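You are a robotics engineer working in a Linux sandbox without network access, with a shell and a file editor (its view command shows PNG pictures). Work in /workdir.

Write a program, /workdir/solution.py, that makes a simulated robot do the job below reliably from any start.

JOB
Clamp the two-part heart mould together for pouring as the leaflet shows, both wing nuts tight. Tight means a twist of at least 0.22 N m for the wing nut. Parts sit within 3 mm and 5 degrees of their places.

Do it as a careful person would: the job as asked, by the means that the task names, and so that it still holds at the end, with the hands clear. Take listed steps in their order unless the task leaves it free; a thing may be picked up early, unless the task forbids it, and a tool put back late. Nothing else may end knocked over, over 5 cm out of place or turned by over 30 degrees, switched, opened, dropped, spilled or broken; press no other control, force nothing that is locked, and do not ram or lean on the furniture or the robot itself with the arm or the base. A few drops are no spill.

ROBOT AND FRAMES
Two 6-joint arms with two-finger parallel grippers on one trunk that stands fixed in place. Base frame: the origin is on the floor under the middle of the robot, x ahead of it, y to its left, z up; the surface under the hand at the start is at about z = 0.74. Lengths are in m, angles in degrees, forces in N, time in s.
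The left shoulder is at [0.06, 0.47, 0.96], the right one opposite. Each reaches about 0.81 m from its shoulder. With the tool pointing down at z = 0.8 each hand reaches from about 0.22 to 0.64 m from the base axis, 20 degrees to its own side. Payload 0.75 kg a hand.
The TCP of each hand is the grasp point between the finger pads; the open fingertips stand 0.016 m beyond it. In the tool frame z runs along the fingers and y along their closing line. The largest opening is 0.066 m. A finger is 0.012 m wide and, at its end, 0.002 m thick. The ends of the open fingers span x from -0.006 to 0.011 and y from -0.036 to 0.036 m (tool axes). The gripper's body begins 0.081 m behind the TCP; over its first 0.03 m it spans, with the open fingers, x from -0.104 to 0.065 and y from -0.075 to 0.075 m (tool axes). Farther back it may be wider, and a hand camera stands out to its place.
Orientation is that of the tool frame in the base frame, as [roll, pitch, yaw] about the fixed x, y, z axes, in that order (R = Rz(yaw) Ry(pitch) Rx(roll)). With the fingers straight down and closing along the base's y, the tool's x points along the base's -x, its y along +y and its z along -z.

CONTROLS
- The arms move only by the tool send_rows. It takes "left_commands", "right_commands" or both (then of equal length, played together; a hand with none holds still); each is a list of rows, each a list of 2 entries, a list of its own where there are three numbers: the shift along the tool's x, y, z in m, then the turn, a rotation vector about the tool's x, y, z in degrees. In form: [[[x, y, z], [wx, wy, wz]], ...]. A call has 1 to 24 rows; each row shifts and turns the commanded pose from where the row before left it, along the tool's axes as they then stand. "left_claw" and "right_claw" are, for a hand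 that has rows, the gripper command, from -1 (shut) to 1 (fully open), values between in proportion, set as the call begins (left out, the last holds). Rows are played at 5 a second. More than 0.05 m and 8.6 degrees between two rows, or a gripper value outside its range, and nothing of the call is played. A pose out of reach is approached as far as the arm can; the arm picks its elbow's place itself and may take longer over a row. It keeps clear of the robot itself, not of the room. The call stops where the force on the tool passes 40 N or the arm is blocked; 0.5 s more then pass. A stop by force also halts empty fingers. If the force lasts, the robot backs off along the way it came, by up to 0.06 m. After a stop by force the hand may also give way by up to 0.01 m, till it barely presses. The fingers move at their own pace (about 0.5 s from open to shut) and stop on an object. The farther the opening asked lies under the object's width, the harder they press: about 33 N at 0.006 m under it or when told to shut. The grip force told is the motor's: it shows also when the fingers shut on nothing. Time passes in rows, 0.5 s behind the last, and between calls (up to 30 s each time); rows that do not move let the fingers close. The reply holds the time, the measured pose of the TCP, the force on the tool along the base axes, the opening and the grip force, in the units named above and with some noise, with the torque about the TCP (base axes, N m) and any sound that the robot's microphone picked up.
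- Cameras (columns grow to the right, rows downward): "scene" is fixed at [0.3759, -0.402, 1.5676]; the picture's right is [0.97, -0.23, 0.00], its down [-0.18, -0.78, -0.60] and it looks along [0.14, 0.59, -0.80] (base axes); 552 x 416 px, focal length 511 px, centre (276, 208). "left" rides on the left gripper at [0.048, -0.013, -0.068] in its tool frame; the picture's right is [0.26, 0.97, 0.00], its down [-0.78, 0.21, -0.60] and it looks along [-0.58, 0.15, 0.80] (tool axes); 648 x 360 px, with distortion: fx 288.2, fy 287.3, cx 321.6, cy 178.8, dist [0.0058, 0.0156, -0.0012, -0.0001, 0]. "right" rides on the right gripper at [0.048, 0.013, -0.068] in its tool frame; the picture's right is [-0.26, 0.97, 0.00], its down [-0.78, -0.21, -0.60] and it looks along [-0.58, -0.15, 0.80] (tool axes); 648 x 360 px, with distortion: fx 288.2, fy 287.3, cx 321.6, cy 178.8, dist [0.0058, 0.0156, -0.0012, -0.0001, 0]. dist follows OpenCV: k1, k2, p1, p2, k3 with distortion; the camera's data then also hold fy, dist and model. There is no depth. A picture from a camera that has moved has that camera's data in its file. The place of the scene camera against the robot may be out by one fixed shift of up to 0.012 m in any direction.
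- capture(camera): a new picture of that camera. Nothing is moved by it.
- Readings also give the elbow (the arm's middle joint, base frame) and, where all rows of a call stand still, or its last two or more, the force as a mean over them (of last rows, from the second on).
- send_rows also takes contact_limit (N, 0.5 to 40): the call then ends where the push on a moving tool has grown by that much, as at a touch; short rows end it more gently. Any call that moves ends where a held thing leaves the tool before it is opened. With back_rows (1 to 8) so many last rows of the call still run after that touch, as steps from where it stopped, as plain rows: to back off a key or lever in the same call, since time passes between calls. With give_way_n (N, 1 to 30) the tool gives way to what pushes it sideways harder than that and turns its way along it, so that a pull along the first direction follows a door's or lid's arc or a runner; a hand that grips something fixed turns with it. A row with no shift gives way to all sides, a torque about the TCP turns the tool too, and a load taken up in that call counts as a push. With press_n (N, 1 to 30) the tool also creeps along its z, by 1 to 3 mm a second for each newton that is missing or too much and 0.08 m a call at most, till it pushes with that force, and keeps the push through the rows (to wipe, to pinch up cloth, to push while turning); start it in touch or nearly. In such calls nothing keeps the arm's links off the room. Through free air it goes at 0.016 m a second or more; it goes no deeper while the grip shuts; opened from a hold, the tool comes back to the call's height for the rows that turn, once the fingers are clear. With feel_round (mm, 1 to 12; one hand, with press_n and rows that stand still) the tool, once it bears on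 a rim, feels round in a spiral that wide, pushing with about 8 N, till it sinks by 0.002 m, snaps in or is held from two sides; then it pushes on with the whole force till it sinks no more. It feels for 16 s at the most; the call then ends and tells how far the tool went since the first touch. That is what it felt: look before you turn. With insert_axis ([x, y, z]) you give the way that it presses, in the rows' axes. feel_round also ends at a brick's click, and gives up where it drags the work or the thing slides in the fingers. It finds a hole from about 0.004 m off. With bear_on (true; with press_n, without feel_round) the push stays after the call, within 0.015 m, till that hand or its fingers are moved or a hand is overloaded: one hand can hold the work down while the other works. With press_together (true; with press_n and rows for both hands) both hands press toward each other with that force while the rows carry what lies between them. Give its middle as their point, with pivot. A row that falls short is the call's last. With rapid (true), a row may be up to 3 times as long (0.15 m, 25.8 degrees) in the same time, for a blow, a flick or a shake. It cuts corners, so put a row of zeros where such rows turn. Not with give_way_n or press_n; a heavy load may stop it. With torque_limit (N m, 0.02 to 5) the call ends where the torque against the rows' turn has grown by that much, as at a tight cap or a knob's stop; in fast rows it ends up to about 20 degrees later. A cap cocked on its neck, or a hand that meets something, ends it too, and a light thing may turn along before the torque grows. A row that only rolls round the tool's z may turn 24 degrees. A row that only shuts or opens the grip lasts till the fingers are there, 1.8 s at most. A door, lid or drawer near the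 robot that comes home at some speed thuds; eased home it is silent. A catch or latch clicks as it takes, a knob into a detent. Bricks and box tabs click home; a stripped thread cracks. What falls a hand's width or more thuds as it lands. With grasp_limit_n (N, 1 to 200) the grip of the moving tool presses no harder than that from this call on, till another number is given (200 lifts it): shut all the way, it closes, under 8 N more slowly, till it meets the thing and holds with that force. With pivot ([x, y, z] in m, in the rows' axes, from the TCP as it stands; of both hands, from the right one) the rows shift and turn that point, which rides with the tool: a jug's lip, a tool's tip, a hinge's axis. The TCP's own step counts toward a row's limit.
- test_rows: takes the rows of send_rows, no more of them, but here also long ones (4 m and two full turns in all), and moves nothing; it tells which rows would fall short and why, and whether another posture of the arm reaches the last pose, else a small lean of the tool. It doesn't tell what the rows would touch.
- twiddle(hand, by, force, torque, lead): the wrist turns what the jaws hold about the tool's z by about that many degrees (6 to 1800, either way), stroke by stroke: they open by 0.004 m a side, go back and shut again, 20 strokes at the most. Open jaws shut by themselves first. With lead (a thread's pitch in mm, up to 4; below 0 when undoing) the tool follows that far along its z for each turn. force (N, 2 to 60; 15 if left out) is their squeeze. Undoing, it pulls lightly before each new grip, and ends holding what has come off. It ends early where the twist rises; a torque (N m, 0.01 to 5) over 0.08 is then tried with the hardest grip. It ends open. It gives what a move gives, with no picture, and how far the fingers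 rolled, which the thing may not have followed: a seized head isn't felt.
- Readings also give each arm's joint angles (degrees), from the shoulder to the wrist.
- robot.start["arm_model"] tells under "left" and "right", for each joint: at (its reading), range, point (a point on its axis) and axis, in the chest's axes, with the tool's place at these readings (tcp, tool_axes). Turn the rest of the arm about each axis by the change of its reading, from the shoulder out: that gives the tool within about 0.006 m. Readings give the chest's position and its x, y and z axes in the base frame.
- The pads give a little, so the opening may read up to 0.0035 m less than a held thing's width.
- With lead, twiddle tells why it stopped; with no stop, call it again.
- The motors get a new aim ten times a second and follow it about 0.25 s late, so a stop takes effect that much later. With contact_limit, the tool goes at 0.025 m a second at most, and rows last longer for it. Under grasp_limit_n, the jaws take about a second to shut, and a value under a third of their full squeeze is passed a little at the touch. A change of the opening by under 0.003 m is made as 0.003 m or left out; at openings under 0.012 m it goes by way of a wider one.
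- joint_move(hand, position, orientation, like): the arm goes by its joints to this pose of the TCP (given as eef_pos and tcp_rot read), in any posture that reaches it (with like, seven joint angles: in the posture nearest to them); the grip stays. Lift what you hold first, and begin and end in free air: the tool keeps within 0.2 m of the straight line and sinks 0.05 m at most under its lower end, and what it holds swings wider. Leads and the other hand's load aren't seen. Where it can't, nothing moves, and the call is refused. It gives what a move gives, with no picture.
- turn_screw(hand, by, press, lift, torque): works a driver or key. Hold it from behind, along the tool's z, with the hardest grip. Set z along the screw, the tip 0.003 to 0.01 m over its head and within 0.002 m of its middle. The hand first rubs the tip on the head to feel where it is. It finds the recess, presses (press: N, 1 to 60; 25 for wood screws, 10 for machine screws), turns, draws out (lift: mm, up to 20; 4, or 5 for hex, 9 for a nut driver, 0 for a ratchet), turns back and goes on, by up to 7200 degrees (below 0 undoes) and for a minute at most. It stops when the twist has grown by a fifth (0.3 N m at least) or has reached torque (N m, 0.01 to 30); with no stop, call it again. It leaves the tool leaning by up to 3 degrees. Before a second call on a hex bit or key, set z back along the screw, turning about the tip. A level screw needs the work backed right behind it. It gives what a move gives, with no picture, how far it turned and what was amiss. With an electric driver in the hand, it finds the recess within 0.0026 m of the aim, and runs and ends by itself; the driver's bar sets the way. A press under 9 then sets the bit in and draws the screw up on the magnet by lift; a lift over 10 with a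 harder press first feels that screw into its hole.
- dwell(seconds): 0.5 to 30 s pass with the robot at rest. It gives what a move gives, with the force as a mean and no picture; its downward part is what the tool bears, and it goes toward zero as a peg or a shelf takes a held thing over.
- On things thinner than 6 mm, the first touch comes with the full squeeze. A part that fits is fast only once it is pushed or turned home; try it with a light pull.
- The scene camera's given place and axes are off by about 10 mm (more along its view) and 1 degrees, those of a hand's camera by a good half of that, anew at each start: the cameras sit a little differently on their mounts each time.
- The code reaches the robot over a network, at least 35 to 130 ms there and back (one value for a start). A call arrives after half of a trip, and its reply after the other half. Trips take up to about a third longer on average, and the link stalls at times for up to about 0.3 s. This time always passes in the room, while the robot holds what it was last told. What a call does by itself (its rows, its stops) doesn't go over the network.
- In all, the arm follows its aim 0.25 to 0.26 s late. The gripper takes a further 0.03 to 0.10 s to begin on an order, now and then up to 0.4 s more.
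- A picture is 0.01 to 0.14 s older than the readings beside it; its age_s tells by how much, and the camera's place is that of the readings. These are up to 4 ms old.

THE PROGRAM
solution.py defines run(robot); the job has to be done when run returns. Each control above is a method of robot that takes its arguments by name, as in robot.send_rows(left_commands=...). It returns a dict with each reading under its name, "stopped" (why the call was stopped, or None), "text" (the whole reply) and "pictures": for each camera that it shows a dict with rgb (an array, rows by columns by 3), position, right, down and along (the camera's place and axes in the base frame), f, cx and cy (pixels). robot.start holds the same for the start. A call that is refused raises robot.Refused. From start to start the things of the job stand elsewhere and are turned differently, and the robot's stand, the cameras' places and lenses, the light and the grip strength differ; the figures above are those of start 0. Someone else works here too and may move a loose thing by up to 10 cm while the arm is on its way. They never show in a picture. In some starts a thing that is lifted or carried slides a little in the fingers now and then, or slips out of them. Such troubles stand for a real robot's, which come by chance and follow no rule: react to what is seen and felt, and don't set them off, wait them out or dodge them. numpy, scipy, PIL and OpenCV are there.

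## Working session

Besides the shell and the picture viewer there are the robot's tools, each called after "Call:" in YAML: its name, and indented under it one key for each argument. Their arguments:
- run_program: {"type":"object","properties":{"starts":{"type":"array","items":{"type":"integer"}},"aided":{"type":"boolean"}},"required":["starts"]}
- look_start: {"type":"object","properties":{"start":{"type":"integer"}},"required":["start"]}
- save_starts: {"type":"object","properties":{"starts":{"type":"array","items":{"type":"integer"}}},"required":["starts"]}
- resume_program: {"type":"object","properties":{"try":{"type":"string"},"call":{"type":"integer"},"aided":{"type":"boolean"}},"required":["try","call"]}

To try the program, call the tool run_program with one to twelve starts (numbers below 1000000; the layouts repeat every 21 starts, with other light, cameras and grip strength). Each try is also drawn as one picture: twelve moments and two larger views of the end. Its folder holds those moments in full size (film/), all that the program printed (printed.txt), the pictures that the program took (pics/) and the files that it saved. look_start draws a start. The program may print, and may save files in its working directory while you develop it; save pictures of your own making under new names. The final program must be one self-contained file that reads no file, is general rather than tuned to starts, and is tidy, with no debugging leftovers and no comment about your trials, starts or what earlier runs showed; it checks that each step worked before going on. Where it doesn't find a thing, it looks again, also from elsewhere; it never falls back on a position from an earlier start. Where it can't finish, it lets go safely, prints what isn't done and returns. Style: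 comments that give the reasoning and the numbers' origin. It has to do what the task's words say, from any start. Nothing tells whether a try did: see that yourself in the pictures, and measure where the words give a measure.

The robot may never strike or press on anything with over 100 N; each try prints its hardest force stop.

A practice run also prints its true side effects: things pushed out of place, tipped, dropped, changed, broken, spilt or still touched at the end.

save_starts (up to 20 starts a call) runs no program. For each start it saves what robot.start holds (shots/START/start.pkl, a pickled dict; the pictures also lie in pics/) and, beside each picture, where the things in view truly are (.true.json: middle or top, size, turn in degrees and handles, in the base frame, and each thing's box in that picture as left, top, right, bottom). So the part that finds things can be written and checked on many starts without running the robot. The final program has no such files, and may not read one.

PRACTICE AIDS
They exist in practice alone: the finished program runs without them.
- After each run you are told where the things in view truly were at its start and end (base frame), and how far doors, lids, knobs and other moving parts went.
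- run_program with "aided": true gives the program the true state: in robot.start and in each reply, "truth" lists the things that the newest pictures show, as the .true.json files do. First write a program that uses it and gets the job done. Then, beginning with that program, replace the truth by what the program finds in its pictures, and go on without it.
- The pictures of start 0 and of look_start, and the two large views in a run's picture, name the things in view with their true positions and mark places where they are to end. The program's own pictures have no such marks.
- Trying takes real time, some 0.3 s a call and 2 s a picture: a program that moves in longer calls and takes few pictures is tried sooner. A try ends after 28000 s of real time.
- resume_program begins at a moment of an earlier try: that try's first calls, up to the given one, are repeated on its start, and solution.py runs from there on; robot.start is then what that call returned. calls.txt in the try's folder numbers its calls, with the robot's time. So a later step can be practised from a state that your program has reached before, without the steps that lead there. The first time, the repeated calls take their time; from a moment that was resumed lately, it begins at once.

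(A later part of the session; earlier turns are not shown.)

```bash
cd /workdir; ls; cd dev; ls; wc -l src/*.py; cat mk.py; cat sm.sh
```

```text
dev
pics
runs
shots
solution.py
start0
view
G.pkl
ba.pkl
ba.py
ba2.py
ba_show.py
build.sh
cal.py
col.pkl
cs.pkl
cs.py
cs2.py
data.py
dl.py
e_a.py
e_a1.py
e_a2.py
e_a3.py
e_a4.py
e_a5.py
e_a6.py
e_a7.py
e_a8.py
e_a9.py
e_b.py
e_n.py
e_ramp.py
e_rep.py
e_rep2.py
e_set.py
err1.py
err2.py
err3.py
ev.pkl
ev.py
explib.py
explib2.py
fing.pkl
fing.py
fing2.py
fr1.py
fr2.py
fr3.py
fr4.py
fr5.py
fr6.py
fr7.py
fr8.py
fr9.py
ins.py
ins2.py
kin.py
last.py
layouts.json
layouts2.json
lg.py
lib.py
mk.py
mkcal.py
mo.py
montage.py
mot.py
nd.py
nutv.py
nutv2.py
o.sh
out.txt
p1.txt
p2.txt
plot.py
pz.py
rec.py
rp.py
rs.py
shapes.py
sm.sh
src
src_034
t1.py
tc.py
tf.py
tp.py
tp2.py
tv.py
tz.py
vis0.py
wrap.py
   128 src/a_geom.py
   116 src/b_models.py
   240 src/c_vision.py
   403 src/d_world.py
   290 src/e_plan.py
   242 src/f_arm.py
   417 src/g_job.py
  1836 total
#!/usr/bin/env python3
# mk.py [stop=label] [resume=run:call] [extra=file]
import sys,glob,base64
o=dict(a.split('=',1) for a in sys.argv[1:])
src=''.join(open(f).read() for f in sorted(glob.glob('/workdir/dev/src/*.py')))
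open('/workdir/dev/lib.py','w').write(src+'\ndef note(*a): pass\ndef checkpoint(*a): pass\n')
res=None
if 'resume' in o:
    run,call=o['resume'].split(':');res=base64.b64encode(open(glob.glob(f'/workdir/runs/{run}*')[0]+f'/cp_{call}.pkl','rb').read()).decode()
open('/workdir/solution.py','w').write(src+open('/workdir/dev/wrap.py').read()+(open(o['extra']).read() if 'extra' in o else '')+f"\nSTOP_AT={o.get('stop')!r}\nRESUME={res!r}\nMAXTR={o.get('tr',4)}\nMAXN={o.get('n',1400)}\n")
#!/bin/bash
# summary of runs
for d in /workdir/runs/$1_start*; do echo "## $(basename $d)"; grep -E "=====|TROUBLE|STOP|REFUSED|left |placed\?|route|END|upset|Error|station|destination.*False|TEXT" $d/out.txt | grep -v "  see" | cut -c1-${2:-150}; done
```

```bash
cd /workdir/dev; cat src/g_job.py
```

```text
# ---------------------------------------------------------------- the job

ASTRIDE, CLEAR = 0.022, 0.052  # openings that pass round a nut's hub, and round its wings
IDLE = 43  # degrees that the fingers turn, from astride the wings, until their edges meet them
# The last joint trails its command by 7 degrees for each N m, which measures a twist better than the torque reading.
SNUG, TIGHT = 1.5, 3.0  # about 0.2 and 0.4 N m
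# Fewest and most wriggles at a seat. Bar and funnel can stick a little short of it, too little to feel,
# and a pin that is dragged far swings round in the fingers.
WRIGGLES = dict(bar=(6, 14), funnel=(3, 14), pin=(0, 2))
SIDE = dict(left=1, right=-1)
# x, y, z, yaw and pitch of the left hand for pictures of its half of the table. The right hand mirrors them.
SURVEY = [(0.26, 0.27, 1.0, -60, -10), (0.46, 0.26, 1.0, -60, -10), (0.36, 0.14, 1.0, 15, -10)]


class Unfinished(Exception):
    """The job can't be finished."""


class Job:
    def __init__(self, robot):
        self.world = World({h: shoulder_of(robot.start, h) for h in HANDS}, {h: mount_of(robot.start, h) for h in HANDS})
        self.arms = {hand: Arm(robot, self.world, hand) for hand in HANDS}
        self.parked, self.done, self.route = set(), [], None

    # ------------------------------------------------------------ looking

    def park(self, hand):
        if hand not in self.parked:
            self.arms[hand].travel(pointing_down(0.27, 0.43 * SIDE[hand], 1.02, 0))
            self.parked.add(hand)

    def use(self, hand):
        """One hand works at a time, while the other waits out of its way."""
        self.park(HANDS[hand == "left"])
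        self.parked.discard(hand)
        return self.arms[hand]

    def viewpoint(self, place, distance, hands=HANDS, turned=0):
        """A hand and its pose for a picture of a place. `turned` picks another side to look from."""
        world, options = self.world, []
        relief, (yaw, slant) = Relief(world), rad(grid(np.arange(0, 360, 15), np.arange(18, 56, 9))).T
        for hand in hands:
            cameras = shift(*place) @ turn(2, yaw) @ turn(0, np.pi + slant) @ shift(z=-distance)
            tools = cameras @ inv(world.pose[hand + " camera"])
            cost = strain(world, hand, tools) + (lean(tools) / 40) ** 2 + ((deg(slant) - 25) / 20) ** 2
            cost += 2 * (turned > 0) * np.cos(yaw - 2.1 * turned) + 5 * (world.held(hand) is not None)
            cost[relief.gap_in_passing(tools, WIDEST, np.zeros((0, 3))) < 0.02] = np.inf
            options.append((cost.min(), hand, tools[cost.argmin()]))
        cost, hand, tool = min(options, key=lambda option: option[0])
        return (hand, tool) if np.isfinite(cost) else None

    def look_from(self, hand, tool, survey=False):
        arm = self.use(hand)
        arm.travel(tool)
        if not self.world.held(hand):
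            arm.grip(WIDEST)
        return arm.look(survey)

    def survey(self, needed, whole=False):
        """Look the table over until these things are found: where one was last, from high up, then from close by."""
        world = self.world

        def missing():
            return [name for name in needed if not world.knows(name)]

        if not missing():
            return
        views = [self.viewpoint(T[:3, 3], 0.26) for name, T in world.last.items() if name not in world.pose]
        views += [(hand, pointing_down(x, y * SIDE[hand], z, yaw * SIDE[hand], pitch))
                  for hand in HANDS[::-1] for x, y, z, yaw, pitch in SURVEY]
        closer = (self.viewpoint([x, y, TABLE], 0.24, turned=turned)
                  for turned in (0, 1) for y in (-0.1, -0.28, 0.08, 0.26, -0.42, 0.42) for x in (0.62, 0.46, 0.3))
        for k, view in enumerate(itertools.chain(views, closer)):
            if k == len(views) + 18:
                world.doubted.clear()
            if not missing() and not (whole and k < len(views)):
                break
            if view:
                self.look_from(*view, survey=True)
                if k == len(views) - 1:
                    world.chart()
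        world.chart()
        if missing():
            raise Unfinished("can't find " + ", ".join(missing()))

    def confirm(self, name):
        """Look at a thing from up to three sides. Where none shows it, it counts as lost."""
        place = apply(self.world.where(name), shape_of(name).middle[None])[0]
        for turned in range(3):
            view = self.viewpoint(place, 0.15 + shape_of(name).radius, turned=turned)
            if view and name in self.look_from(*view):
                return
            if not self.world.knows(name):
                break
        else:
            self.world.forget(name)
        self.world.doubted.append((kind_of(name), place[:2]))
        raise Trouble(f"{name} is not where it was")

    # ------------------------------------------------------------ picking and placing

    def place_of(self, name):
        return self.world.where(SEATS[name].host) @ SEATS[name].pose

    def placed(self, name):
        """Within 2 mm and 3 degrees of its place, which leaves a margin to the 3 mm and 5 degrees allowed."""
        if not self.world.knows(name) or self.world.parent[name] != SEATS[name].host:
            return False
        off = inv(SEATS[name].pose) @ self.world.pose[name]
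        askew = off[2, 2] if kind_of(name) in ROUND + ("nut",) else min(off[2, 2], abs(off[0, 0]))
        if name in NUTS:  # the thread will right a loose nut, and take it lower
            return np.linalg.norm(off[:2, 3]) < 0.002 and -0.009 < off[2, 3] < 0.0025 and askew > np.cos(rad(9))
        return np.linalg.norm(off[:2, 3]) < 0.002 and -0.004 < off[2, 3] < 0.0015 and askew > np.cos(rad(3))

    def check_grip(self, arm, name, width):
        if abs(arm.width - width) > min(0.003, width / 2):
            self.world.forget(name)
            raise Trouble(f"{name} slipped out")

    def approach(self, arm, route):
        """Bring the hand to 30 mm from its grasp, with two looks on the way. Gives the grasp's pose by those."""
        name = route.name
        planned = goal = route.pose() @ route.grasp
        arm.grip(route.opening)
        for back in (0.075, 0.03):
            arm.travel(goal @ shift(z=-back))
            if name not in arm.look():
                self.world.shunned.append((arm.hand, arm.q))
                raise Trouble(f"{name} does not show")
            goal = route.pose() @ route.grasp
            if np.linalg.norm(difference(goal, planned) * [1, 1, 1, 0.08, 0.08, 0.08]) > 0.018:
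                raise Trouble(f"{name} has moved")
        return goal

    def drag(self, arm, route):
        goal = self.approach(arm, route)
        arm.advance(raised(goal, 0.007), PADS, DOWN, 0.012, 0.003)
        arm.align(goal, PADS, DOWN, 0.0015)
        arm.advance(raised(goal, -0.005), PADS, DOWN, 0.004, nudges=0)
        start = raised(goal, arm.miss(goal, PADS)[2] - 0.003)  # the soft joints turn these 3 mm into some 3 N
        for share in np.linspace(0.2, 1, 5):
            arm.goto(arm.joints(shift(*route.pull * share) @ start))
            note("  drag", arm.miss(shift(*route.pull * share) @ goal, PADS)[:3] / MM, arm.reply[arm.hand + "_contact_force"])  #D
        arm.withdraw(-DOWN, [0.008, 0.04])
        self.world.put(route.name, None, route.end, 4 * SHOVED)
        arm.grip(WIDEST)
        arm.look()
        self.confirm(route.name)

    def take(self, arm, route):
        world, name = self.world, route.name
        world.pose[name] = world.pose[name] @ inv(route.pose()) @ route.best_turn(route.pose(), route.grasp)[0]
        goal = self.approach(arm, route)
        way, small = goal[:3, 2], route.kind in ("pin", "nut", "funnel")
        arm.advance(goal @ shift(z=-0.016), PADS, way, 0.02, 0.003)
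        arm.align(goal, PADS, way, 0.0012 if small else 0.002)
        arm.advance(goal, PADS, way, 0.006)
        arm.align(goal, PADS, way, 0.0009 if small else 0.002)
        arm.grip(0)
        low, high = route.grip.width
        note("width", arm.width)  #D
        route.origin = world.where(name)
        if low < arm.width < high:
            world.clamp(name, arm.hand)
        elif route.rough and 0.008 < arm.width < WIDEST - 0.001:
            world.attach(name, arm.hand)
            world.loosen(name, ASKEW)
        else:
            world.loosen(name, SHOVED)
            world.shunned.append((arm.hand, arm.q))
            self.let_go(arm, route.opening)
            raise Trouble(f"missed {name}")
        route.width = arm.width
        arm.withdraw(-DOWN, [0.003, 0.016, 0.04] if route.kind == "pin" else [0.004, 0.035])

    def let_go(self, arm, opening):
        arm.grip(opening)
        arm.withdraw(-arm.tool[:3, 2], [0.004, 0.025, 0.06])

    def inspect(self, arm, route):
        """A picture tells how the part sits in the fingers now, and where its place is."""
        self.check_grip(arm, route.name, route.width)
        arm.look()
        self.check_grip(arm, route.name, route.width)

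    def set_down(self, arm, route, pose, rest):
        """Leave a part on the table, for a better grip or for the other hand."""
        world, name = self.world, route.name
        arm.travel(raised(pose @ inv(world.pose[name]), 0.035))
        self.inspect(arm, route)
        goal, point = pose @ inv(world.pose[name]), world.pose[name][:3, 3]
        arm.advance(raised(goal, 0.008), point, DOWN, 0.015, 0.003)
        arm.advance(goal, point, DOWN, 0.004, 0.0005)
        world.put(name, None, shift(*np.r_[arm.miss(goal, point)[:2], 0]) @ rest, SHOVED / 4)
        self.let_go(arm, route.opening)
        arm.look()

    def insert(self, arm, route, pose):
        world, name, seat = self.world, route.name, SEATS[route.name]
        turned = seat.pose @ inv(self.place_of(name)) @ pose
        underside = np.outer([-1, 1], [seat.length, 0, 0])

        def target():
            if not world.knows(seat.host):
                raise Trouble(f"{seat.host} is not where it was")
            return world.where(seat.host) @ turned @ inv(world.pose[name]), world.pose[name][:3, 3]

        arm.travel(raised(target()[0], max(seat.entry, STUD_TOP * MM + TABLE - pose[2, 3] if seat.length else 0) + 0.025))
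        self.inspect(arm, route)
        for _ in range(4):
            goal, point = target()
            arm.advance(raised(goal, seat.entry + 0.009), point, DOWN, 0.02, 0.003)
            self.inspect(arm, route)
            goal, point = target()
            arm.advance(raised(goal, seat.entry + 0.003), point, DOWN, 0.004, 0.0015)
            arm.align(goal, point, DOWN, 0.0007, seat.length)
            left = arm.settle(goal, point, seat.length, min(0.65 * seat.entry, 0.0033), *WRIGGLES.get(route.kind, (0, 14)))
            # A long part that lands on one end turns in the fingers, so the tool's height alone may deceive.
            self.inspect(arm, route)
            goal, point = target()
            proud = apply(inv(self.place_of(name)) @ world.where(name), underside)[:, 2].max()
            note("left", round(left / MM, 1), "proud", round(proud / MM, 1))  #D
            if proud < min(0.82 * seat.entry, 0.0042):  # a seated part reads 0 to 3 mm high while the arm presses on it
                break
            arm.withdraw(-DOWN, [0.003, seat.entry + 0.016 - arm.miss(goal, point)[2]])
        else:
            raise Trouble(f"{name} does not go in")
        # Counting a nut's turns tells its height better than pictures do, so they aren't let change it.
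        unsure = spread([seat.play, seat.play, dict(bar=1.5, funnel=2, nut=0).get(route.kind, 0.2)], [0.4, 0.4, 12 if name in NUTS else 0.5])
        world.put(name, seat.host, turned if name in NUTS else seat.pose, unsure)
        self.let_go(arm, route.opening)
        if name not in arm.look() or name == "funnel":  # its height only shows from a second side
            self.confirm(name)
        note("placed?", name, self.placed(name), untwist(inv(seat.pose) @ world.pose[name]) / [MM, MM, MM, *rad([1, 1, 1])])  #D

    def pick(self, name):
        self.route = route = Route(self.world, name, self.place_of(name))
        note("route", name, route.hand, round(route.cost, 1), route.rough, (route.grasp[:3, 3] / MM).round(), lean(route.grasp).round())  #D
        if not np.isfinite(route.cost):
            raise Trouble(f"{name} is out of reach")
        arm = self.use(route.hand)
        if SEATS[name].length and route.direct:
            # A slab in the hand hides its place, so the empty hand looks at it first, from the posture it will have there.
            arm.travel(raised(route.best_turn(route.goals, route.grasp)[0] @ route.grasp, 0.085))
            arm.look()
        if route.pull is None:
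            self.take(arm, route)
            self.inspect(arm, route)
        else:
            self.drag(arm, route)

    def carrying(self):
        return self.route is not None and self.world.held(self.route.hand) is not None

    def put(self, aside=False):
        """Take the part in the hand to its seat, or a step on the way there. After two failures it gets a new grip."""
        route, arm = self.route, self.use(self.route.hand)
        if route.tries and self.world.knows(SEATS[route.name].host):
            route.lead_to(self.place_of(route.name))
        route.tries += 1
        pose, rest = route.destination(aside or route.tries > 2)
        note("destination", pose[:3, 3].round(3), rest is None)  #D
        if rest is None:
            self.insert(arm, route, pose)
        else:
            self.set_down(arm, route, pose, rest)

    # ------------------------------------------------------------ turning the nuts

    def station(self, name):
        """The hand that turns a nut, and its pose on the base with the last joint at zero.

        That joint's axis runs through the middle of the wings, and the fingertips stay 6.5 mm over
        the bar, or more where the hand has to lean for the reach.
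        """
        world, options = self.world, []
        side, slant = rad(grid(np.arange(0, 360, 15), np.arange(0, 21, 2))).T
        tools = self.place_of(name) @ shift(z=10 * MM) @ turn(2, side) @ turn(1, np.pi - slant) @ shift(z=-(6 + 7 * np.sin(slant)) * MM)
        for hand in HANDS:
            unrolled = tools @ turn(2, -world.joints_for(hand, tools)[0][:, 5])
            cost = strain(world, hand, unrolled) + (deg(slant) / 8) ** 2 + 0.5 * (hand in self.parked)
            options.append((cost.min(), hand, inv(world.where("base")) @ unrolled[cost.argmin()]))
        cost, hand, station = min(options, key=lambda option: option[0])
        note("station", name, hand, round(cost, 1), lean(station).round())  #D
        if not np.isfinite(cost):
            raise Unfinished(f"{name} can't be reached on its stud")
        return hand, station

    def screw(self, name, gap=-np.inf, lag=SNUG):
        """Run a nut down until it is `gap` over the bar or resists with that `lag` of the last joint.

        The fingers don't grip it, as the hand can't keep to its axis: astride the hub, they push
        the wings round with their edges, half a turn at a stroke.
        """
        world, (hand, station) = self.world, self.station(name)
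        arm, unseen = self.use(hand), 0

        def astride():
            wings = (inv(station) @ world.pose[name])[:2, 0]
            start = (deg(np.arctan2(wings[1], wings[0])) + 165) % 180 - 165
            return start, world.where("base") @ station @ turn(2, rad(start))

        arm.grip(CLEAR)
        arm.travel(astride()[1] @ shift(z=-0.04))
        if name not in arm.look() or not self.placed(name):
            raise Trouble(f"{name} is not on its stud")
        goal = astride()[1]
        arm.advance(goal, np.zeros(3), goal[:3, 2], 0.012, 0.002)
        # While the hand rolls, the other joints creep to the middle of their friction bands.
        trim = rad([0, 0.12, 0.1, 0, 0, 0])
        for _ in range(28):
            start, goal = astride()
            q = arm.joints(goal)
            command = q + arm.band(q)[0] + trim
            arm.aim(command)
            trim[:5] = np.clip(trim + 0.3 * (q - arm.q), -rad(0.6), rad(0.6))[:5]
            unseen = 0 if name in arm.look() else unseen + 1
            if unseen > 3 or not self.placed(name):
                raise Trouble(f"{name} is not on its stud")
            height = world.pose[name][2, 3] - BAR_TOP
            way = min((height - gap) / PITCH * 360, 180, 165 - IDLE - start)
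            note("stroke", round(start), "gap", round(height / MM, 2), arm.miss(goal, np.zeros(3))[:3] / MM)  #D
            if way < 40:
                break
            resists = self.stroke(arm, command, start + IDLE, start + IDLE + way, lag, height < 0.0015)
            turned = max(deg(arm.q[5]) - start - IDLE, 0)
            world.pose[name] = raised(world.pose[name], -PITCH * turned / 360) @ turn(2, -rad(turned))
            world.loosen(name, SPUN / 16)
            if not np.allclose(arm.command[:5], command[:5]) or resists:  # a stop has cleared the command
                arm.aim(np.r_[command[:5], arm.q[5] - rad(10)])
            if resists and height < 0.003:
                break
            if resists:
                raise Trouble(f"{name} binds on its way down")
            arm.grip(CLEAR)
        else:
            raise Trouble(f"{name} does not go down")
        self.let_go(arm, CLEAR)

    def stroke(self, arm, command, touch, end, lag, slowly):
        """One push of the wings, between two angles of the last joint. Gives whether they came to resist with that lag."""
        # A stop acts 0.25 s late and the twist grows by 0.014 N m a degree, so a nut near its seat is turned slowly.
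        ends = [touch - 15, *np.arange(touch + 85, end, 100), end] if slowly else [end]
        for k, angle in enumerate(ends):
            ran = arm.roll(angle - deg(arm.command[5]), ASTRIDE, 5 if k else 23, torque_limit=0.2)
            note("  rolled", ran, deg(arm.q[5]).round(1), deg(arm.command[5] - arm.q[5]).round(1), arm.width, arm.reply[arm.hand + "_ft_torque"])  #D
            if not ran:
                break
        if ran or "left the tool" in arm.reply["stopped"]:  # that stop comes from a wing sliding off a finger
            return False
        angle, trails = deg(arm.q[5]), [0]
        for _ in range(50):
            if angle > 164 or np.less(trails, 1.1).sum() > 4:
                break
            if arm.aim(np.r_[command[:5], rad(angle + 5)]):
                angle += 5
                trails.append(angle - deg(arm.q[5]))
                note("  step", round(angle), round(trails[-1], 1), arm.width, arm.reply[arm.hand + "_ft_torque"])  #D
            # The nut sticks and slips, so the last two steps count together.
            if np.mean(trails[-2:]) > lag or trails[-1] > 1.5 * lag:
                return True
        return False

    # ------------------------------------------------------------ the steps

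    def due(self, name):
        """The part to work on for a step: an earlier one that has come out, if nothing covers it yet."""
        top = max([seat.layer for other, seat in SEATS.items() if self.placed(other)], default=0)
        return next(other for other, seat in SEATS.items() if other == name or seat.layer >= top and not self.placed(other))

    def recover(self, name):
        """Get the working hand clear, and find out where the part is now."""
        for hand in set(HANDS) - self.parked:
            arm = self.arms[hand]
            arm.withdraw(-DOWN if self.world.held(hand) else -arm.tool[:3, 2], [0.004, 0.03])
        if self.world.knows(name) and not self.carrying():
            self.confirm(name)

    def step(self, name, **turning):
        """Fit a part, and turn it if it's a nut. After any trouble, look again and go on from what shows."""
        suspect = None
        for _ in range(14):
            part = None
            try:
                if suspect:
                    self.recover(suspect)
                self.survey(["base"])
                part = self.world.watched = self.due(name)
                self.survey([SEATS[part].host, part])
                if self.placed(part) and not self.carrying():
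                    return turning and self.screw(name, **turning)
                if not self.carrying():
                    self.pick(part)
                if self.carrying():
                    self.put(aside=self.route.name != part)
                suspect = None
            except Trouble as trouble:
                note("TROUBLE", trouble)  #D
                suspect = part
        raise Unfinished(f"{name} can't be fitted")

    def run(self):
        steps = [("survey", lambda: self.survey(THINGS[:-1], whole=True))]
        steps += [(name, lambda name=name: self.step(name)) for name in ("pink", *PINS, "blue", "bar")]
        steps += [("nut 1", lambda: self.step("nut 1")), ("run 1", lambda: self.step("nut 1", gap=0.6 * MM)),
                  ("nut 2", lambda: self.step("nut 2")), ("run 2", lambda: self.step("nut 2", lag=SNUG)),
                  ("tight 1", lambda: self.step("nut 1", lag=TIGHT)), ("tight 2", lambda: self.step("nut 2", lag=TIGHT)),
                  ("funnel", lambda: self.step("funnel"))]
        for label, step in steps:
            if label not in self.done:
                checkpoint(self, label)  #D
                step()
                self.done.append(label)
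        for hand in HANDS:
            self.park(hand)
```

```bash
cd /workdir/dev; ./mk.py tr=6; cat src/a_geom.py src/b_models.py src/c_vision.py
```

```text
import copy
import itertools

import cv2
import numpy as np
from scipy.spatial import ConvexHull
from scipy.spatial.transform import Rotation

rad, deg = np.radians, np.degrees
MM = 0.001
TABLE = 0.74
HANDS = ("left", "right")


def grid(*axes):
    return np.array(list(itertools.product(*axes)), float)


# ---------------------------------------------------------------- frames
# A pose is a 4 x 4 matrix. Most helpers also take stacks of poses.

def turn(axis, angle):
    """Turn about the x, y or z axis (0, 1, 2) by an angle in radians."""
    T = np.tile(np.eye(4), np.shape(angle) + (1, 1))
    i, j = (axis + 1) % 3, (axis + 2) % 3
    T[..., i, i] = T[..., j, j] = np.cos(angle)
    T[..., j, i] = np.sin(angle)
    T[..., i, j] = -np.sin(angle)
    return T


def shift(x=0.0, y=0.0, z=0.0):
    T = np.tile(np.eye(4), np.broadcast(x, y, z).shape + (1, 1))
    T[..., 0, 3], T[..., 1, 3], T[..., 2, 3] = x, y, z
    return T


def frame(position, R):
    T = shift(*position)
    T[:3, :3] = R
    return T


def inv(T):
    out = np.zeros_like(T)
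    out[..., :3, :3] = T[..., :3, :3].swapaxes(-1, -2)
    out[..., :3, 3:] = -out[..., :3, :3] @ T[..., :3, 3:]
    out[..., 3, 3] = 1
    return out


def apply(T, points):
    return points @ T[..., :3, :3].swapaxes(-1, -2) + T[..., None, :3, 3]


def twist(v):
    """Pose from a shift and a rotation vector."""
    return frame(v[:3], cv2.Rodrigues(np.array(v[3:], float))[0])


def untwist(T):
    return np.r_[T[:3, 3], Rotation.from_matrix(T[:3, :3]).as_rotvec()]


def raised(T, dz):
    return shift(z=dz) @ T


def on_table(x, y, yaw):
    return shift(x, y, TABLE) @ turn(2, yaw)


def pointing_down(x, y, z, yaw, pitch=0):
    return shift(x, y, z) @ turn(2, rad(yaw)) @ turn(1, np.pi - rad(pitch))


HALF_TURN = turn(2, np.pi)


# ---------------------------------------------------------------- arm kinematics
# Link lengths as robot.start["arm_model"] gives them: an upper arm of 0.3 m with the elbow 0.06 m
# to its side, a forearm of 0.3 m, and three wrist axes that meet 0.2 m behind the TCP.

UPPER, KNEE, FORE, HAND = np.hypot(0.3, 0.06), np.arctan2(0.06, 0.3), 0.3, 0.1998


def forward(q):
    """Tool pose in the shoulder's frame."""
    elbow = turn(2, q[..., 0]) @ turn(1, q[..., 1] + KNEE) @ shift(z=UPPER)
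    wrist = elbow @ turn(1, q[..., 2] - KNEE) @ shift(z=FORE)
    return wrist @ turn(2, q[..., 3]) @ turn(1, q[..., 4]) @ turn(2, q[..., 5]) @ shift(z=HAND)


def inverse(T):
    """Joint angles (elbow up, wrist bent down) and the wrist's distance from the shoulder."""
    W = T[..., :3, 3] - T[..., :3, 2] * HAND
    d = np.linalg.norm(W, axis=-1)
    q0 = np.arctan2(W[..., 1], W[..., 0])
    slope = np.arctan2(np.hypot(W[..., 0], W[..., 1]), W[..., 2])
    q1 = slope - KNEE - np.arccos(np.clip((UPPER**2 + d * d - FORE**2) / (2 * UPPER * d), -1, 1))
    q2 = slope - q1 + np.arccos(np.clip((FORE**2 + d * d - UPPER**2) / (2 * FORE * d), -1, 1))
    M = turn(1, -q1 - q2) @ turn(2, -q0) @ T
    q3 = np.arctan2(M[..., 1, 2], M[..., 0, 2])
    q5 = np.arctan2(M[..., 2, 1], -M[..., 2, 0])
    return np.stack([q0, q1, q2, q3, np.arccos(np.clip(M[..., 2, 2], -1, 1)), q5], -1), d


def friction_band(q, payload):
    """Middle and half width of the band of (command - reading) in which each joint stands still.

    The middle is the sag of the soft joints under the links' weight, the width is their friction,
    which grows with that load. Masses and gains are fitted to the joints' readings in free motion.
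    """
    waist = turn(2, q[0])
    elbow = (waist @ turn(1, q[1] + KNEE))[:3, 2] * UPPER
    fore = waist @ turn(1, q[1] + q[2])
    wrist = elbow + fore[:3, 2] * FORE
    rolled = fore @ turn(2, q[3])
    along = (rolled @ turn(1, q[4]))[:3, 2]
    masses = [(0.8, elbow * 0.65), (0.32, elbow + (wrist - elbow) * 0.35),
              (0.41, elbow + (wrist - elbow) * 0.8), (0.71, wrist + along * 0.1), (payload, wrist + along * 0.22)]
    axes = [(np.zeros(3), waist[:3, 1], 0), (elbow, waist[:3, 1], 1), (wrist, fore[:3, 2], 3), (wrist, rolled[:3, 1], 3)]
    load = np.zeros(6)
    for j, (point, axis, first) in enumerate(axes, 1):
        load[j] = sum(np.cross(c - point, [0, 0, -9.81 * m]) @ axis for m, c in masses[first:])
    middle = -load * rad([0, 0.145, 0.17, 1.6, 0.8, 0])
    half = rad([0.12, 0.25, 0.2, 0.12, 0.25, 0.12]) + np.abs(load) * rad([0, 0.075, 0.07, 0, 0, 0])
    return middle, half


# ---------------------------------------------------------------- shapes
# Sizes are in mm, measured from close pictures of the parts. A part's origin is the middle of its
# underside, x runs along its length and z up, as it sits in the finished mould.

# An edge ends the part's colour, leads into the dark, or is any contrast. Polished steel is grey only
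# on the faces that mirror the room above, so the edges of a MIRROR piece are those of these faces.
OUTLINE, HOLE, SHEEN, MIRROR = range(4)


def ring(r, z, x=0.0):
    a = np.arange(24) * np.pi / 12
    r *= 1.006  # so that the polygon's sides straddle the circle
    return np.c_[x + r * np.cos(a), r * np.sin(a), np.full(24, z)]


def lathe(profile, x=0.0):
    return np.vstack([ring(r, z, x) for r, z in profile])


def rounded(length, width, r, z):
    corners = [np.c_[sx * (length / 2 - r) + r * np.cos(a), sy * (width / 2 - r) + r * np.sin(a), np.full(4, z)]
               for k, (sx, sy) in enumerate([(1, 1), (-1, 1), (-1, -1), (1, -1)])
               for a in [(k + np.linspace(0, 1, 4)) * np.pi / 2]]
    return np.vstack(corners)


def slab(length, width, r, bottom, top):
    return np.vstack([rounded(length, width, r, bottom), rounded(length, width, r, top)])


def creases(V):
    """The edges of a convex piece, each run both ways: start, end, and the normals of the faces to its left and right."""
    hull, edges = ConvexHull(V), []
    for corners, neighbours, normal in zip(hull.simplices, hull.neighbors, hull.equations[:, :3]):
        for k, other in enumerate(hull.equations[neighbours, :3]):
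            a, b, c = V[np.roll(corners, -k - 1)]
            if normal @ other < 0.9999:
                edges.append([a, b, normal, other] if np.cross(b - a, c - a) @ normal > 0 else [b, a, normal, other])
    return np.swapaxes(edges, 0, 1)


class Shape:
    """Convex pieces, each with the kind of edge its outline makes, and further lines that show."""

    def __init__(self, colour, pieces, lines=(), middle=0.0):
        self.colour = colour
        self.pieces = [(V * MM, kind) for V, kind in pieces]
        self.lines = [(V * MM, kind, np.cos(rad(within))) for V, kind, within in lines]
        self.faces = [np.unique(ConvexHull(V).equations.round(7), axis=0) for V, _ in self.pieces]
        self.creases = {k: creases(V) for k, (V, kind) in enumerate(self.pieces) if kind == MIRROR}
        self.corners = np.vstack([part[0] for part in self.pieces + self.lines])
        self.middle = np.array([0, 0, middle * MM])
        self.radius = np.linalg.norm(self.corners - self.middle, axis=1).max()

    def squeezed(self, width):
        """The same shape, pressed together along y."""
        other, scale = copy.copy(self), [1, width / np.ptp(self.corners[:, 1]), 1]
        other.pieces, other.lines = ([(V * scale, *rest) for V, *rest in parts] for parts in (self.pieces, self.lines))
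        return other


def loop(points):
    return np.vstack([points, points[:1]])


def hole(r, z, x=0.0, within=75):
    """The rim of a hole, which shows from within so many degrees of straight above."""
    return loop(ring(r, z, x))[::-1], HOLE, within


def wing(side):
    edge = [(6.7, 2.6), (11.1, 3.3), (19.2, 11.9), (18.8, 18), (16.9, 20.6), (13.9, 21.2), (10.5, 19.8), (5.9, 9.8)]
    return np.array([(side * x, y, z) for x, z in edge for y in (-1.7, 1.7)])


STUD, STUD_TOP, PIN_HOLE = 78, 69, 31  # studs and pin holes lie this far either side of the middle
FENCE = [grid(s * np.array(xs), ys, [12, 17]) for s in (-1, 1)
         for xs, ys in [([60, 63], [-32, 32]), ([30, 60], [29, 32]), ([30, 60], [-29, -32])]]
SHAPES = {
    # The plate's sides mirror the table, so only its top face is an outline.
    "base": Shape("grey", [(V, None) for V in [slab(194, 90, 0.3, 0, 12)] + FENCE]
                  + [(lathe([(3.8, 12), (3.8, STUD_TOP - 1), (2.9, STUD_TOP)], s * STUD), SHEEN) for s in (-1, 1)],
                  [(loop(rounded(194, 90, 0.3, 12)), OUTLINE, 90)], middle=12),
    # The pin holes begin on the floor of the hearts, 6 mm under the top.
    "pink": Shape("pink", [(slab(118, 56, 3.5, 0, 20), OUTLINE)], [hole(3.14, 14, s * PIN_HOLE, 45) for s in (-1, 1)], 10),
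    "blue": Shape("blue", [(slab(118, 56, 3.4, 0, 18), OUTLINE)],
                  [hole(3.64, 18, s * PIN_HOLE) for s in (-1, 1)] + [hole(6.27, 18)], 9),
    "bar": Shape("brown", [(slab(188, 44, 6.5, 0, 8), OUTLINE)], [hole(4.63, 8, s * STUD) for s in (-1, 1)] + [hole(7.08, 8)], 4),
    "block": Shape("tan", [(slab(150, 50, 4.4, 0, 20), OUTLINE)], middle=10),
    "rest": Shape(None, [(slab(130, 60, 1, 0, 12), None)], middle=6),
    "pin": Shape("brass", [(lathe([(2, 0), (3, 1), (3, 33), (2, 34)]), OUTLINE)], middle=17),
    "nut": Shape("grey", [(V, MIRROR) for V in (lathe([(8.3, 0), (6.85, 9.25)]), wing(-1), wing(1))], middle=10),
    "funnel": Shape("orange", [(lathe([(6.5, 15), (24, 40), (24, 50)]), OUTLINE), (lathe([(5.5, 0), (5.5, 15)]), OUTLINE)],
                    [hole(21.8, 50), hole(3.8, 12.5, within=24)], 30),
}


def finger(points, side, opening):
    """Points of one finger, given from its pad outward, in the tool's frame (mm)."""
    return np.array(points, float) * [1, side, 1] + [0, side * opening / 2 / MM, 0]


# Measured from the hand cameras' pictures: the wedge of a finger, and the shelf it stands on.
FINGER_TIP = [(8.2, 0, 16.5), (-1.8, 0, 16.5), (8.2, 2, 16.5), (-1.8, 2, 16.5)]
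FINGER_ROOT = [(-22, 5.5, -39.5), (-22, 20, -39.5), (16.3, 19.7, -24.5), (19, 4, -30), (-26, 6, -50), (20, 6, -50), (20, 28, -45)]
FINGER_SHELF = [(19, 6, -33), (19, 150, -33), (-10, 6, -45), (-10, 150, -45), (25, 6, -52), (25, 150, -52)]


def finger_edges(opening):
    """The three straight edges of each finger that stand out in the hand's own picture."""
    front, back, outer = np.array(FINGER_TIP[:3])
    edges = [(front, back), (back, np.array(FINGER_ROOT[0])), (np.array(FINGER_ROOT[2]), outer)]
    ends = [(a + 0.12 * (b - a), a + 0.88 * (b - a)) for a, b in edges]
    return Shape("dark", [], [(finger(e, side, opening)[::side], OUTLINE, 180) for e in ends for side in (-1, 1)])


# ---------------------------------------------------------------- pictures

def soft(x, width):
    """0 well under zero, 1 well over it."""
    return np.clip(0.5 + x / (2 * width), 0, 1)


def washed_out(colour, clipped):
    """Overexposure bleaches a colour. So a clipped patch counts as the colour that lies in it or borders on it."""
    _, patches = cv2.connectedComponents(cv2.dilate((clipped > 0.1).astype(np.uint8), np.ones((7, 7))))
    share = np.bincount(patches.ravel(), (colour > 0.5).ravel()) / np.bincount(patches.ravel()).clip(1)
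    return np.maximum(colour, clipped * (share[patches] > 0.008))


class Picture:
    """A hand camera's picture without its distortion, with a map of each colour in it."""

    def __init__(self, data, table_colour):
        self.f, self.centre = np.array([data["f"], data["fy"]]), np.array([data["cx"], data["cy"]])
        K = np.array([[self.f[0], 0, self.centre[0]], [0, self.f[1], self.centre[1]], [0, 0, 1]])
        self.size = data["rgb"].shape[1::-1]
        maps = cv2.initUndistortRectifyMap(K, np.array(data["dist"], float), None, K, self.size, cv2.CV_32FC1)
        rgb = cv2.remap(data["rgb"].astype(np.float32), *maps, cv2.INTER_CUBIC, borderMode=cv2.BORDER_REPLICATE)
        self.rgb = cv2.GaussianBlur(rgb, (0, 0), 0.6)
        self.clear = np.ones(rgb.shape[:2], np.float32)  # 0 where the fingers are
        self.up, self.cache = np.array([data[axis][2] for axis in ("right", "down", "along")]), {}
        # Log ratios to green don't change with shade. The teal table is the reference that takes
        # the light's and the camera's cast out of them.
        smooth = np.maximum(cv2.GaussianBlur(rgb, (0, 0), 0.8), 0) + 4
        red, blue = np.log(smooth[..., 0] / smooth[..., 1]), np.log(smooth[..., 2] / smooth[..., 1])
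        bright = smooth.max(2)
        teal = (red < -0.2) & (blue < 0.12) & (blue > -0.25) & (bright > 55)
        if table_colour is None or teal.mean() > 0.3:
            table_colour = [np.median(m[teal]) for m in (red, blue, bright)] if teal.any() else [-0.38, 0, 140]
        self.table_colour = table_colour
        red, blue, bright = red - table_colour[0] - 0.33, blue - table_colour[1], bright / table_colour[2]
        warm = soft(red + 0.02, 0.08) * soft(-blue - 0.16, 0.06) * soft(-blue - 0.4 * red, 0.08)
        pale = soft(red, 0.08) * soft(-blue - 0.25 * red - 0.02, 0.05)  # a warm colour under gloss
        glare = np.clip(bright - 1.15, 0, 0.5)  # colours pale where a channel saturates
        clipped = soft(smooth - 252, 5)
        is_blue = washed_out(soft(-red - 0.15, 0.05) * soft(blue - 0.11 + 0.35 * glare, 0.05), clipped[..., 2] * soft(-red - 0.05, 0.05))
        # A pin's polished side mirrors what is round it, so all that marks it is a narrow band of more yellow than that.
        gilded = cv2.morphologyEx(red - blue, cv2.MORPH_TOPHAT, np.ones((29, 29)))
        self.colours = {
            "table": soft(-red - 0.17, 0.06) * soft(blue + 0.3, 0.06) * (1 - is_blue),
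            "grey": (soft(red + 0.18, 0.06) * soft(0.13 - red, 0.1) * soft(0.16 - np.abs(blue + 0.03), 0.06)
                     * soft(bright - 0.4, 0.12)),
            "pink": washed_out(soft(red - 0.14 + 0.12 * glare, 0.08) * soft(blue + 0.25 * red, 0.08), clipped[..., 0] * soft(blue + 0.08, 0.05)),
            "blue": is_blue,
            "tan": warm * soft(0.27 - red, 0.07),
            "brown": (pale + warm * soft(red - 0.18, 0.06) * soft(blue + 0.65, 0.12)) / 2,
            "brass": np.minimum(gilded, (1 + soft(red + 0.05, 0.1) * soft(-blue - 0.5, 0.15)) / 2),
            "orange": (pale + soft(red - 0.3 + 0.3 * glare, 0.12) * soft(-blue - 0.42 + 0.4 * glare, 0.15)) / 2,
            "dark": soft(0.6 - bright, 0.2) * soft(red + 0.25, 0.08)}

    def project(self, points):
        return points[..., :2] / np.maximum(points[..., 2:], 1e-3) * self.f + self.centre

    def sample(self, image, pixels):
        """The image's values at an array of pixels; zero outside the picture."""
        flat = np.clip(pixels, -99, 9999).astype(np.float32).reshape(-1, 2)
        rows = np.resize(flat, (len(flat) // 512 + 1, 512, 2))
        values = cv2.remap(image, rows, None, cv2.INTER_LINEAR)
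        return values.reshape(-1, *image.shape[2:])[:len(flat)].reshape(pixels.shape[:-1] + image.shape[2:])

    def paint(self, image, points, value):
        """Fill the outline of a convex piece, given in the camera's frame."""
        pixels = np.clip(self.project(points), -5000, 5000).astype(np.float32)
        cv2.fillConvexPoly(image, np.round(cv2.convexHull(pixels) * 8).astype(np.int32), value, shift=3)

    def hide_fingers(self, tool, opening):
        self.clear[:] = 1
        for piece, side in itertools.product((FINGER_TIP + FINGER_ROOT, FINGER_SHELF), (-1, 1)):
            self.paint(self.clear, apply(tool, finger(piece, side, opening) * MM), 0)
        self.clear, self.cache = cv2.erode(self.clear, np.ones((7, 7)), borderValue=0), {}

    def keep_only(self, colour):
        self.colours, self.cache = {colour: self.colours[colour]}, {}

    def blurred(self, colour, blur):
        if (colour, blur) not in self.cache:
            image = self.clear if colour is None else self.colours[colour] * self.clear
            self.cache[colour, blur] = cv2.GaussianBlur(image, (0, 0), 0.6 * blur)
        return self.cache[colour, blur]


def crossed(faces, points, eye, beyond=False):
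    """Whether the line of sight to each point (or on past it) runs through a convex piece."""
    way = eye - points
    length = np.linalg.norm(way, axis=1, keepdims=True)
    rate = way / length @ faces[:, :3].T * (-1 if beyond else 1)
    room = -(points @ faces[:, :3].T + faces[:, 3] + 0.3 * MM)
    t = room / np.where(np.abs(rate) < 1e-9, 1e-9, rate)
    return np.where(rate < 0, t, 0).max(1).clip(0) < np.minimum(np.where(rate > 0, t, 1).min(1), length[:, 0])


def bright_edges(a, b, left, right, eye, up):
    """The edges round those faces of a polished piece that mirror the room rather than the table."""
    view = eye - (a + b) / 2
    view /= np.linalg.norm(view, axis=1, keepdims=True)
    facing = [(normal * view).sum(1) for normal in (left, right)]
    rising = [2 * f * (normal @ up) - view @ up for f, normal in zip(facing, (left, right))]  # the mirrored line of sight
    dull = (facing[1] <= 0) | (rising[1] < 0) & ((left * right).sum(1) < 0.8)
    use = (facing[0] > 0) & (rising[0] > 0) & dull
    return (a[use], b[use]) if use.any() else (a[:1], b[:1])


def contour(shape, pose, picture, others=(), count=220):
    """Points on the edges that a shape shows at a pose in the camera's frame.

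    Gives the points (shape's frame), their outward normals in the picture, the kinds of edge and
    which of them are in view. `others` are the (shape, pose) that may stand in front.
    """
    eye = inv(pose)[:3, 3]
    paths = [(V[:-1], V[1:], kind, -1) for V, kind, steep in shape.lines if eye[2] - V[0, 2] >= steep * np.linalg.norm(eye - V.mean(0))]
    for k, (V, kind) in enumerate(shape.pieces):
        if kind == MIRROR:
            paths.append((*bright_edges(*shape.creases[k], eye, picture.up @ pose[:3, :3]), kind, k))
        elif kind is not None:
            hull = cv2.convexHull(picture.project(apply(pose, V)).astype(np.float32), returnPoints=False).ravel()
            paths.append((V[hull], V[np.roll(hull, 1)], kind, k))
    a, b = (np.vstack([path[end] for path in paths]) for end in (0, 1))
    kinds, owners = (np.repeat([path[column] for path in paths], [len(path[0]) for path in paths]) for column in (2, 3))
    length = np.linalg.norm(b - a, axis=1) + 1e-9
    total = np.cumsum(length)
    step = max(total[-1] / count, 2 * pose[2, 3] / picture.f[0])  # no closer than two pixels
    at = np.arange(step / 2, total[-1], step)
    i = np.searchsorted(total, at)
    tangents = (b - a)[i] / length[i, None]
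    points, kinds, owners = b[i] - (total[i] - at)[:, None] * tangents, kinds[i], owners[i]
    own = np.ones(len(points), bool)
    for k, faces in enumerate(shape.faces):
        inner = crossed(faces, points, eye) | (crossed(faces, points, eye, beyond=True) & (kinds != SHEEN))
        own &= ~inner | (owners == k) | (kinds == HOLE)
    points, tangents, kinds = points[own], tangents[own], kinds[own]
    seen = apply(pose, points)
    pixels = picture.project(seen)
    along = picture.project(apply(pose, points + 1e-4 * tangents)) - pixels
    along /= np.linalg.norm(along, axis=1, keepdims=True) + 1e-12
    visible = (picture.sample(picture.clear, pixels) > 0.99) & (seen[:, 2] > 0.02)
    for other, T in others:
        for faces in other.faces if visible.any() else ():
            visible[visible] = ~crossed(faces, apply(inv(T), seen[visible]), inv(T)[:3, 3])
    return points, np.c_[-along[:, 1], along[:, 0]], kinds, visible


def find_edges(picture, colour, pixels, normals, kinds, reach):
    """Offset along each normal of the best edge of its kind within reach, and whether there is one.

    The colour maps choose the edge; the plain gradient places it, as blur doesn't bias that.
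    """
    t = np.arange(-round(2 * reach) - 6, round(2 * reach) + 7) / 2
    line = pixels[:, None] + t[:, None] * normals[:, None]
    side = np.c_[-normals[:, 1], normals[:, 0]][:, None]
    rgb = sum(picture.sample(picture.rgb, line + k * side) for k in (-1, 0, 1)) / 3
    own = picture.sample(picture.colours[colour], line)
    gradient = np.linalg.norm(rgb[:, 6:-4] - rgb[:, 4:-6], axis=2)
    inner, outer = own[:, 2:-10], own[:, 10:-2]
    darker = (rgb[:, 3:-9] - rgb[:, 9:-3]).sum(2) / (rgb[:, 3:-9].sum(2) + 30)
    ends, dims = inner - outer, inner * np.minimum(4 * darker, 1)
    fits = np.choose(kinds[:, None], [ends, dims, 1.0, np.maximum(ends, dims - 0.3)])
    strength = gradient[:, 1:-1]
    peak = (strength >= gradient[:, :-2]) & (strength > gradient[:, 2:]) & (strength > 7) & (fits > 0.2)
    score = np.where(peak, fits * np.sqrt(strength) * np.exp(-0.7 * (t[6:-6] / reach) ** 2), 0)
    rows, best = np.arange(len(pixels)), score.argmax(1)
    before, at, after = (gradient[rows, best + k] for k in range(3))
    between = 0.25 * (before - after) / np.minimum(before - 2 * at + after, -1e-6)
    found = score[rows, best] > 0
    return np.where(found, t[6:-6][best] + between, 0), found


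def nudged(pose, v):
    """The pose shifted and turned about its own origin, in the axes of its parent."""
    R = Rotation.from_rotvec(v[..., 3:]).as_matrix()
    out = np.tile(pose, v.shape[:-1] + (1, 1))
    out[..., :3, :3], out[..., :3, 3] = R @ pose[:3, :3], pose[:3, 3] + v[..., :3]
    return out


def difference(pose, start):
    return np.r_[pose[:3, 3] - start[:3, 3], Rotation.from_matrix(pose[:3, :3] @ start[:3, :3].T).as_rotvec()]


class Sighting:
    """A shape's pose in a picture, fitted to its edges under a prior (expected, spread)."""

    def __init__(self, picture, shape, expected, spread, others=(), start=None, reaches=(3, 2)):
        self.pose = expected if start is None else start
        self.count = self.hits = self.support = self.in_view = self.surprise = 0
        for reach in reaches:
            points, normals, kinds, visible = contour(shape, self.pose, picture, others)
            if visible.sum() < 8:
                self.count = self.hits = self.support = 0
                return
            points, normals, kinds = points[visible], normals[visible], kinds[visible]
            pixels = picture.project(apply(self.pose, points))
            offset, found = find_edges(picture, shape.colour, pixels, normals, kinds, reach)
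            edges = pixels + offset[:, None] * normals
            scale, swell = max(0.3 * reach, 0.5), 0.0
            for _ in range(4):
                seen = apply(self.pose, points)
                error = ((edges - picture.project(seen)) * normals).sum(1)
                slope = normals * picture.f / seen[:, 2:]
                slope = np.c_[slope, -(slope * seen[:, :2]).sum(1) / seen[:, 2]]
                J = np.c_[slope, np.cross(seen - self.pose[:3, 3], slope)]
                # Neighbouring edge points err together, so each counts as if it were good to a pixel.
                weight = found / (1 + ((error - swell) / scale) ** 2) / max(1, scale**2)
                # Glare or shadow swells all edges alike, by some 0.25 px. That must not pass for depth.
                total, mean = weight.sum() + 0.25**-2, weight @ J
                self.information = J.T @ (J * weight[:, None]) - np.outer(mean, mean) / total
                self.pull = J.T @ (weight * error) - mean * (weight @ error) / total
                off = difference(self.pose, expected)
                goal = spread @ np.linalg.solve(np.eye(6) + self.information @ spread, self.pull + self.information @ off)
                self.pose, self.pull = nudged(expected, goal), self.pull - self.information @ (goal - off)
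                error = error - J @ (goal - off)
                swell = weight @ error / total
        match = found * np.exp(-0.5 * ((error - swell) / 0.8) ** 2)
        self.count, self.hits, self.in_view = len(match), match.sum(), visible.mean()
        self.support = self.hits / self.count
        self.surprise = goal @ self.pull
        self.marks = pixels, match  #D

    def trusted(self):
        return self.support > 0.45 and self.hits > 14 and self.surprise < 30


def outline_scores(picture, shape, poses, blur, others=(), against=None):
    """For poses near the first: the share of its outline that has the right colours on both sides."""
    points, normals, kinds, visible = contour(shape, poses[0], picture, others, count=70)
    use = np.isin(kinds, (OUTLINE, MIRROR)) & (visible if against is None else True)
    if use.sum() < 4:
        return np.zeros(len(poses))
    pixels, across = picture.project(apply(poses, points[use])), normals[use] * 1.3 * blur
    own = picture.blurred(shape.colour, blur)
    outside = picture.sample(picture.blurred(against, blur), pixels + across)
    if against is None:
        outside -= picture.sample(own, pixels + across)
    return (picture.sample(own, pixels - across) * outside).mean(1)
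```

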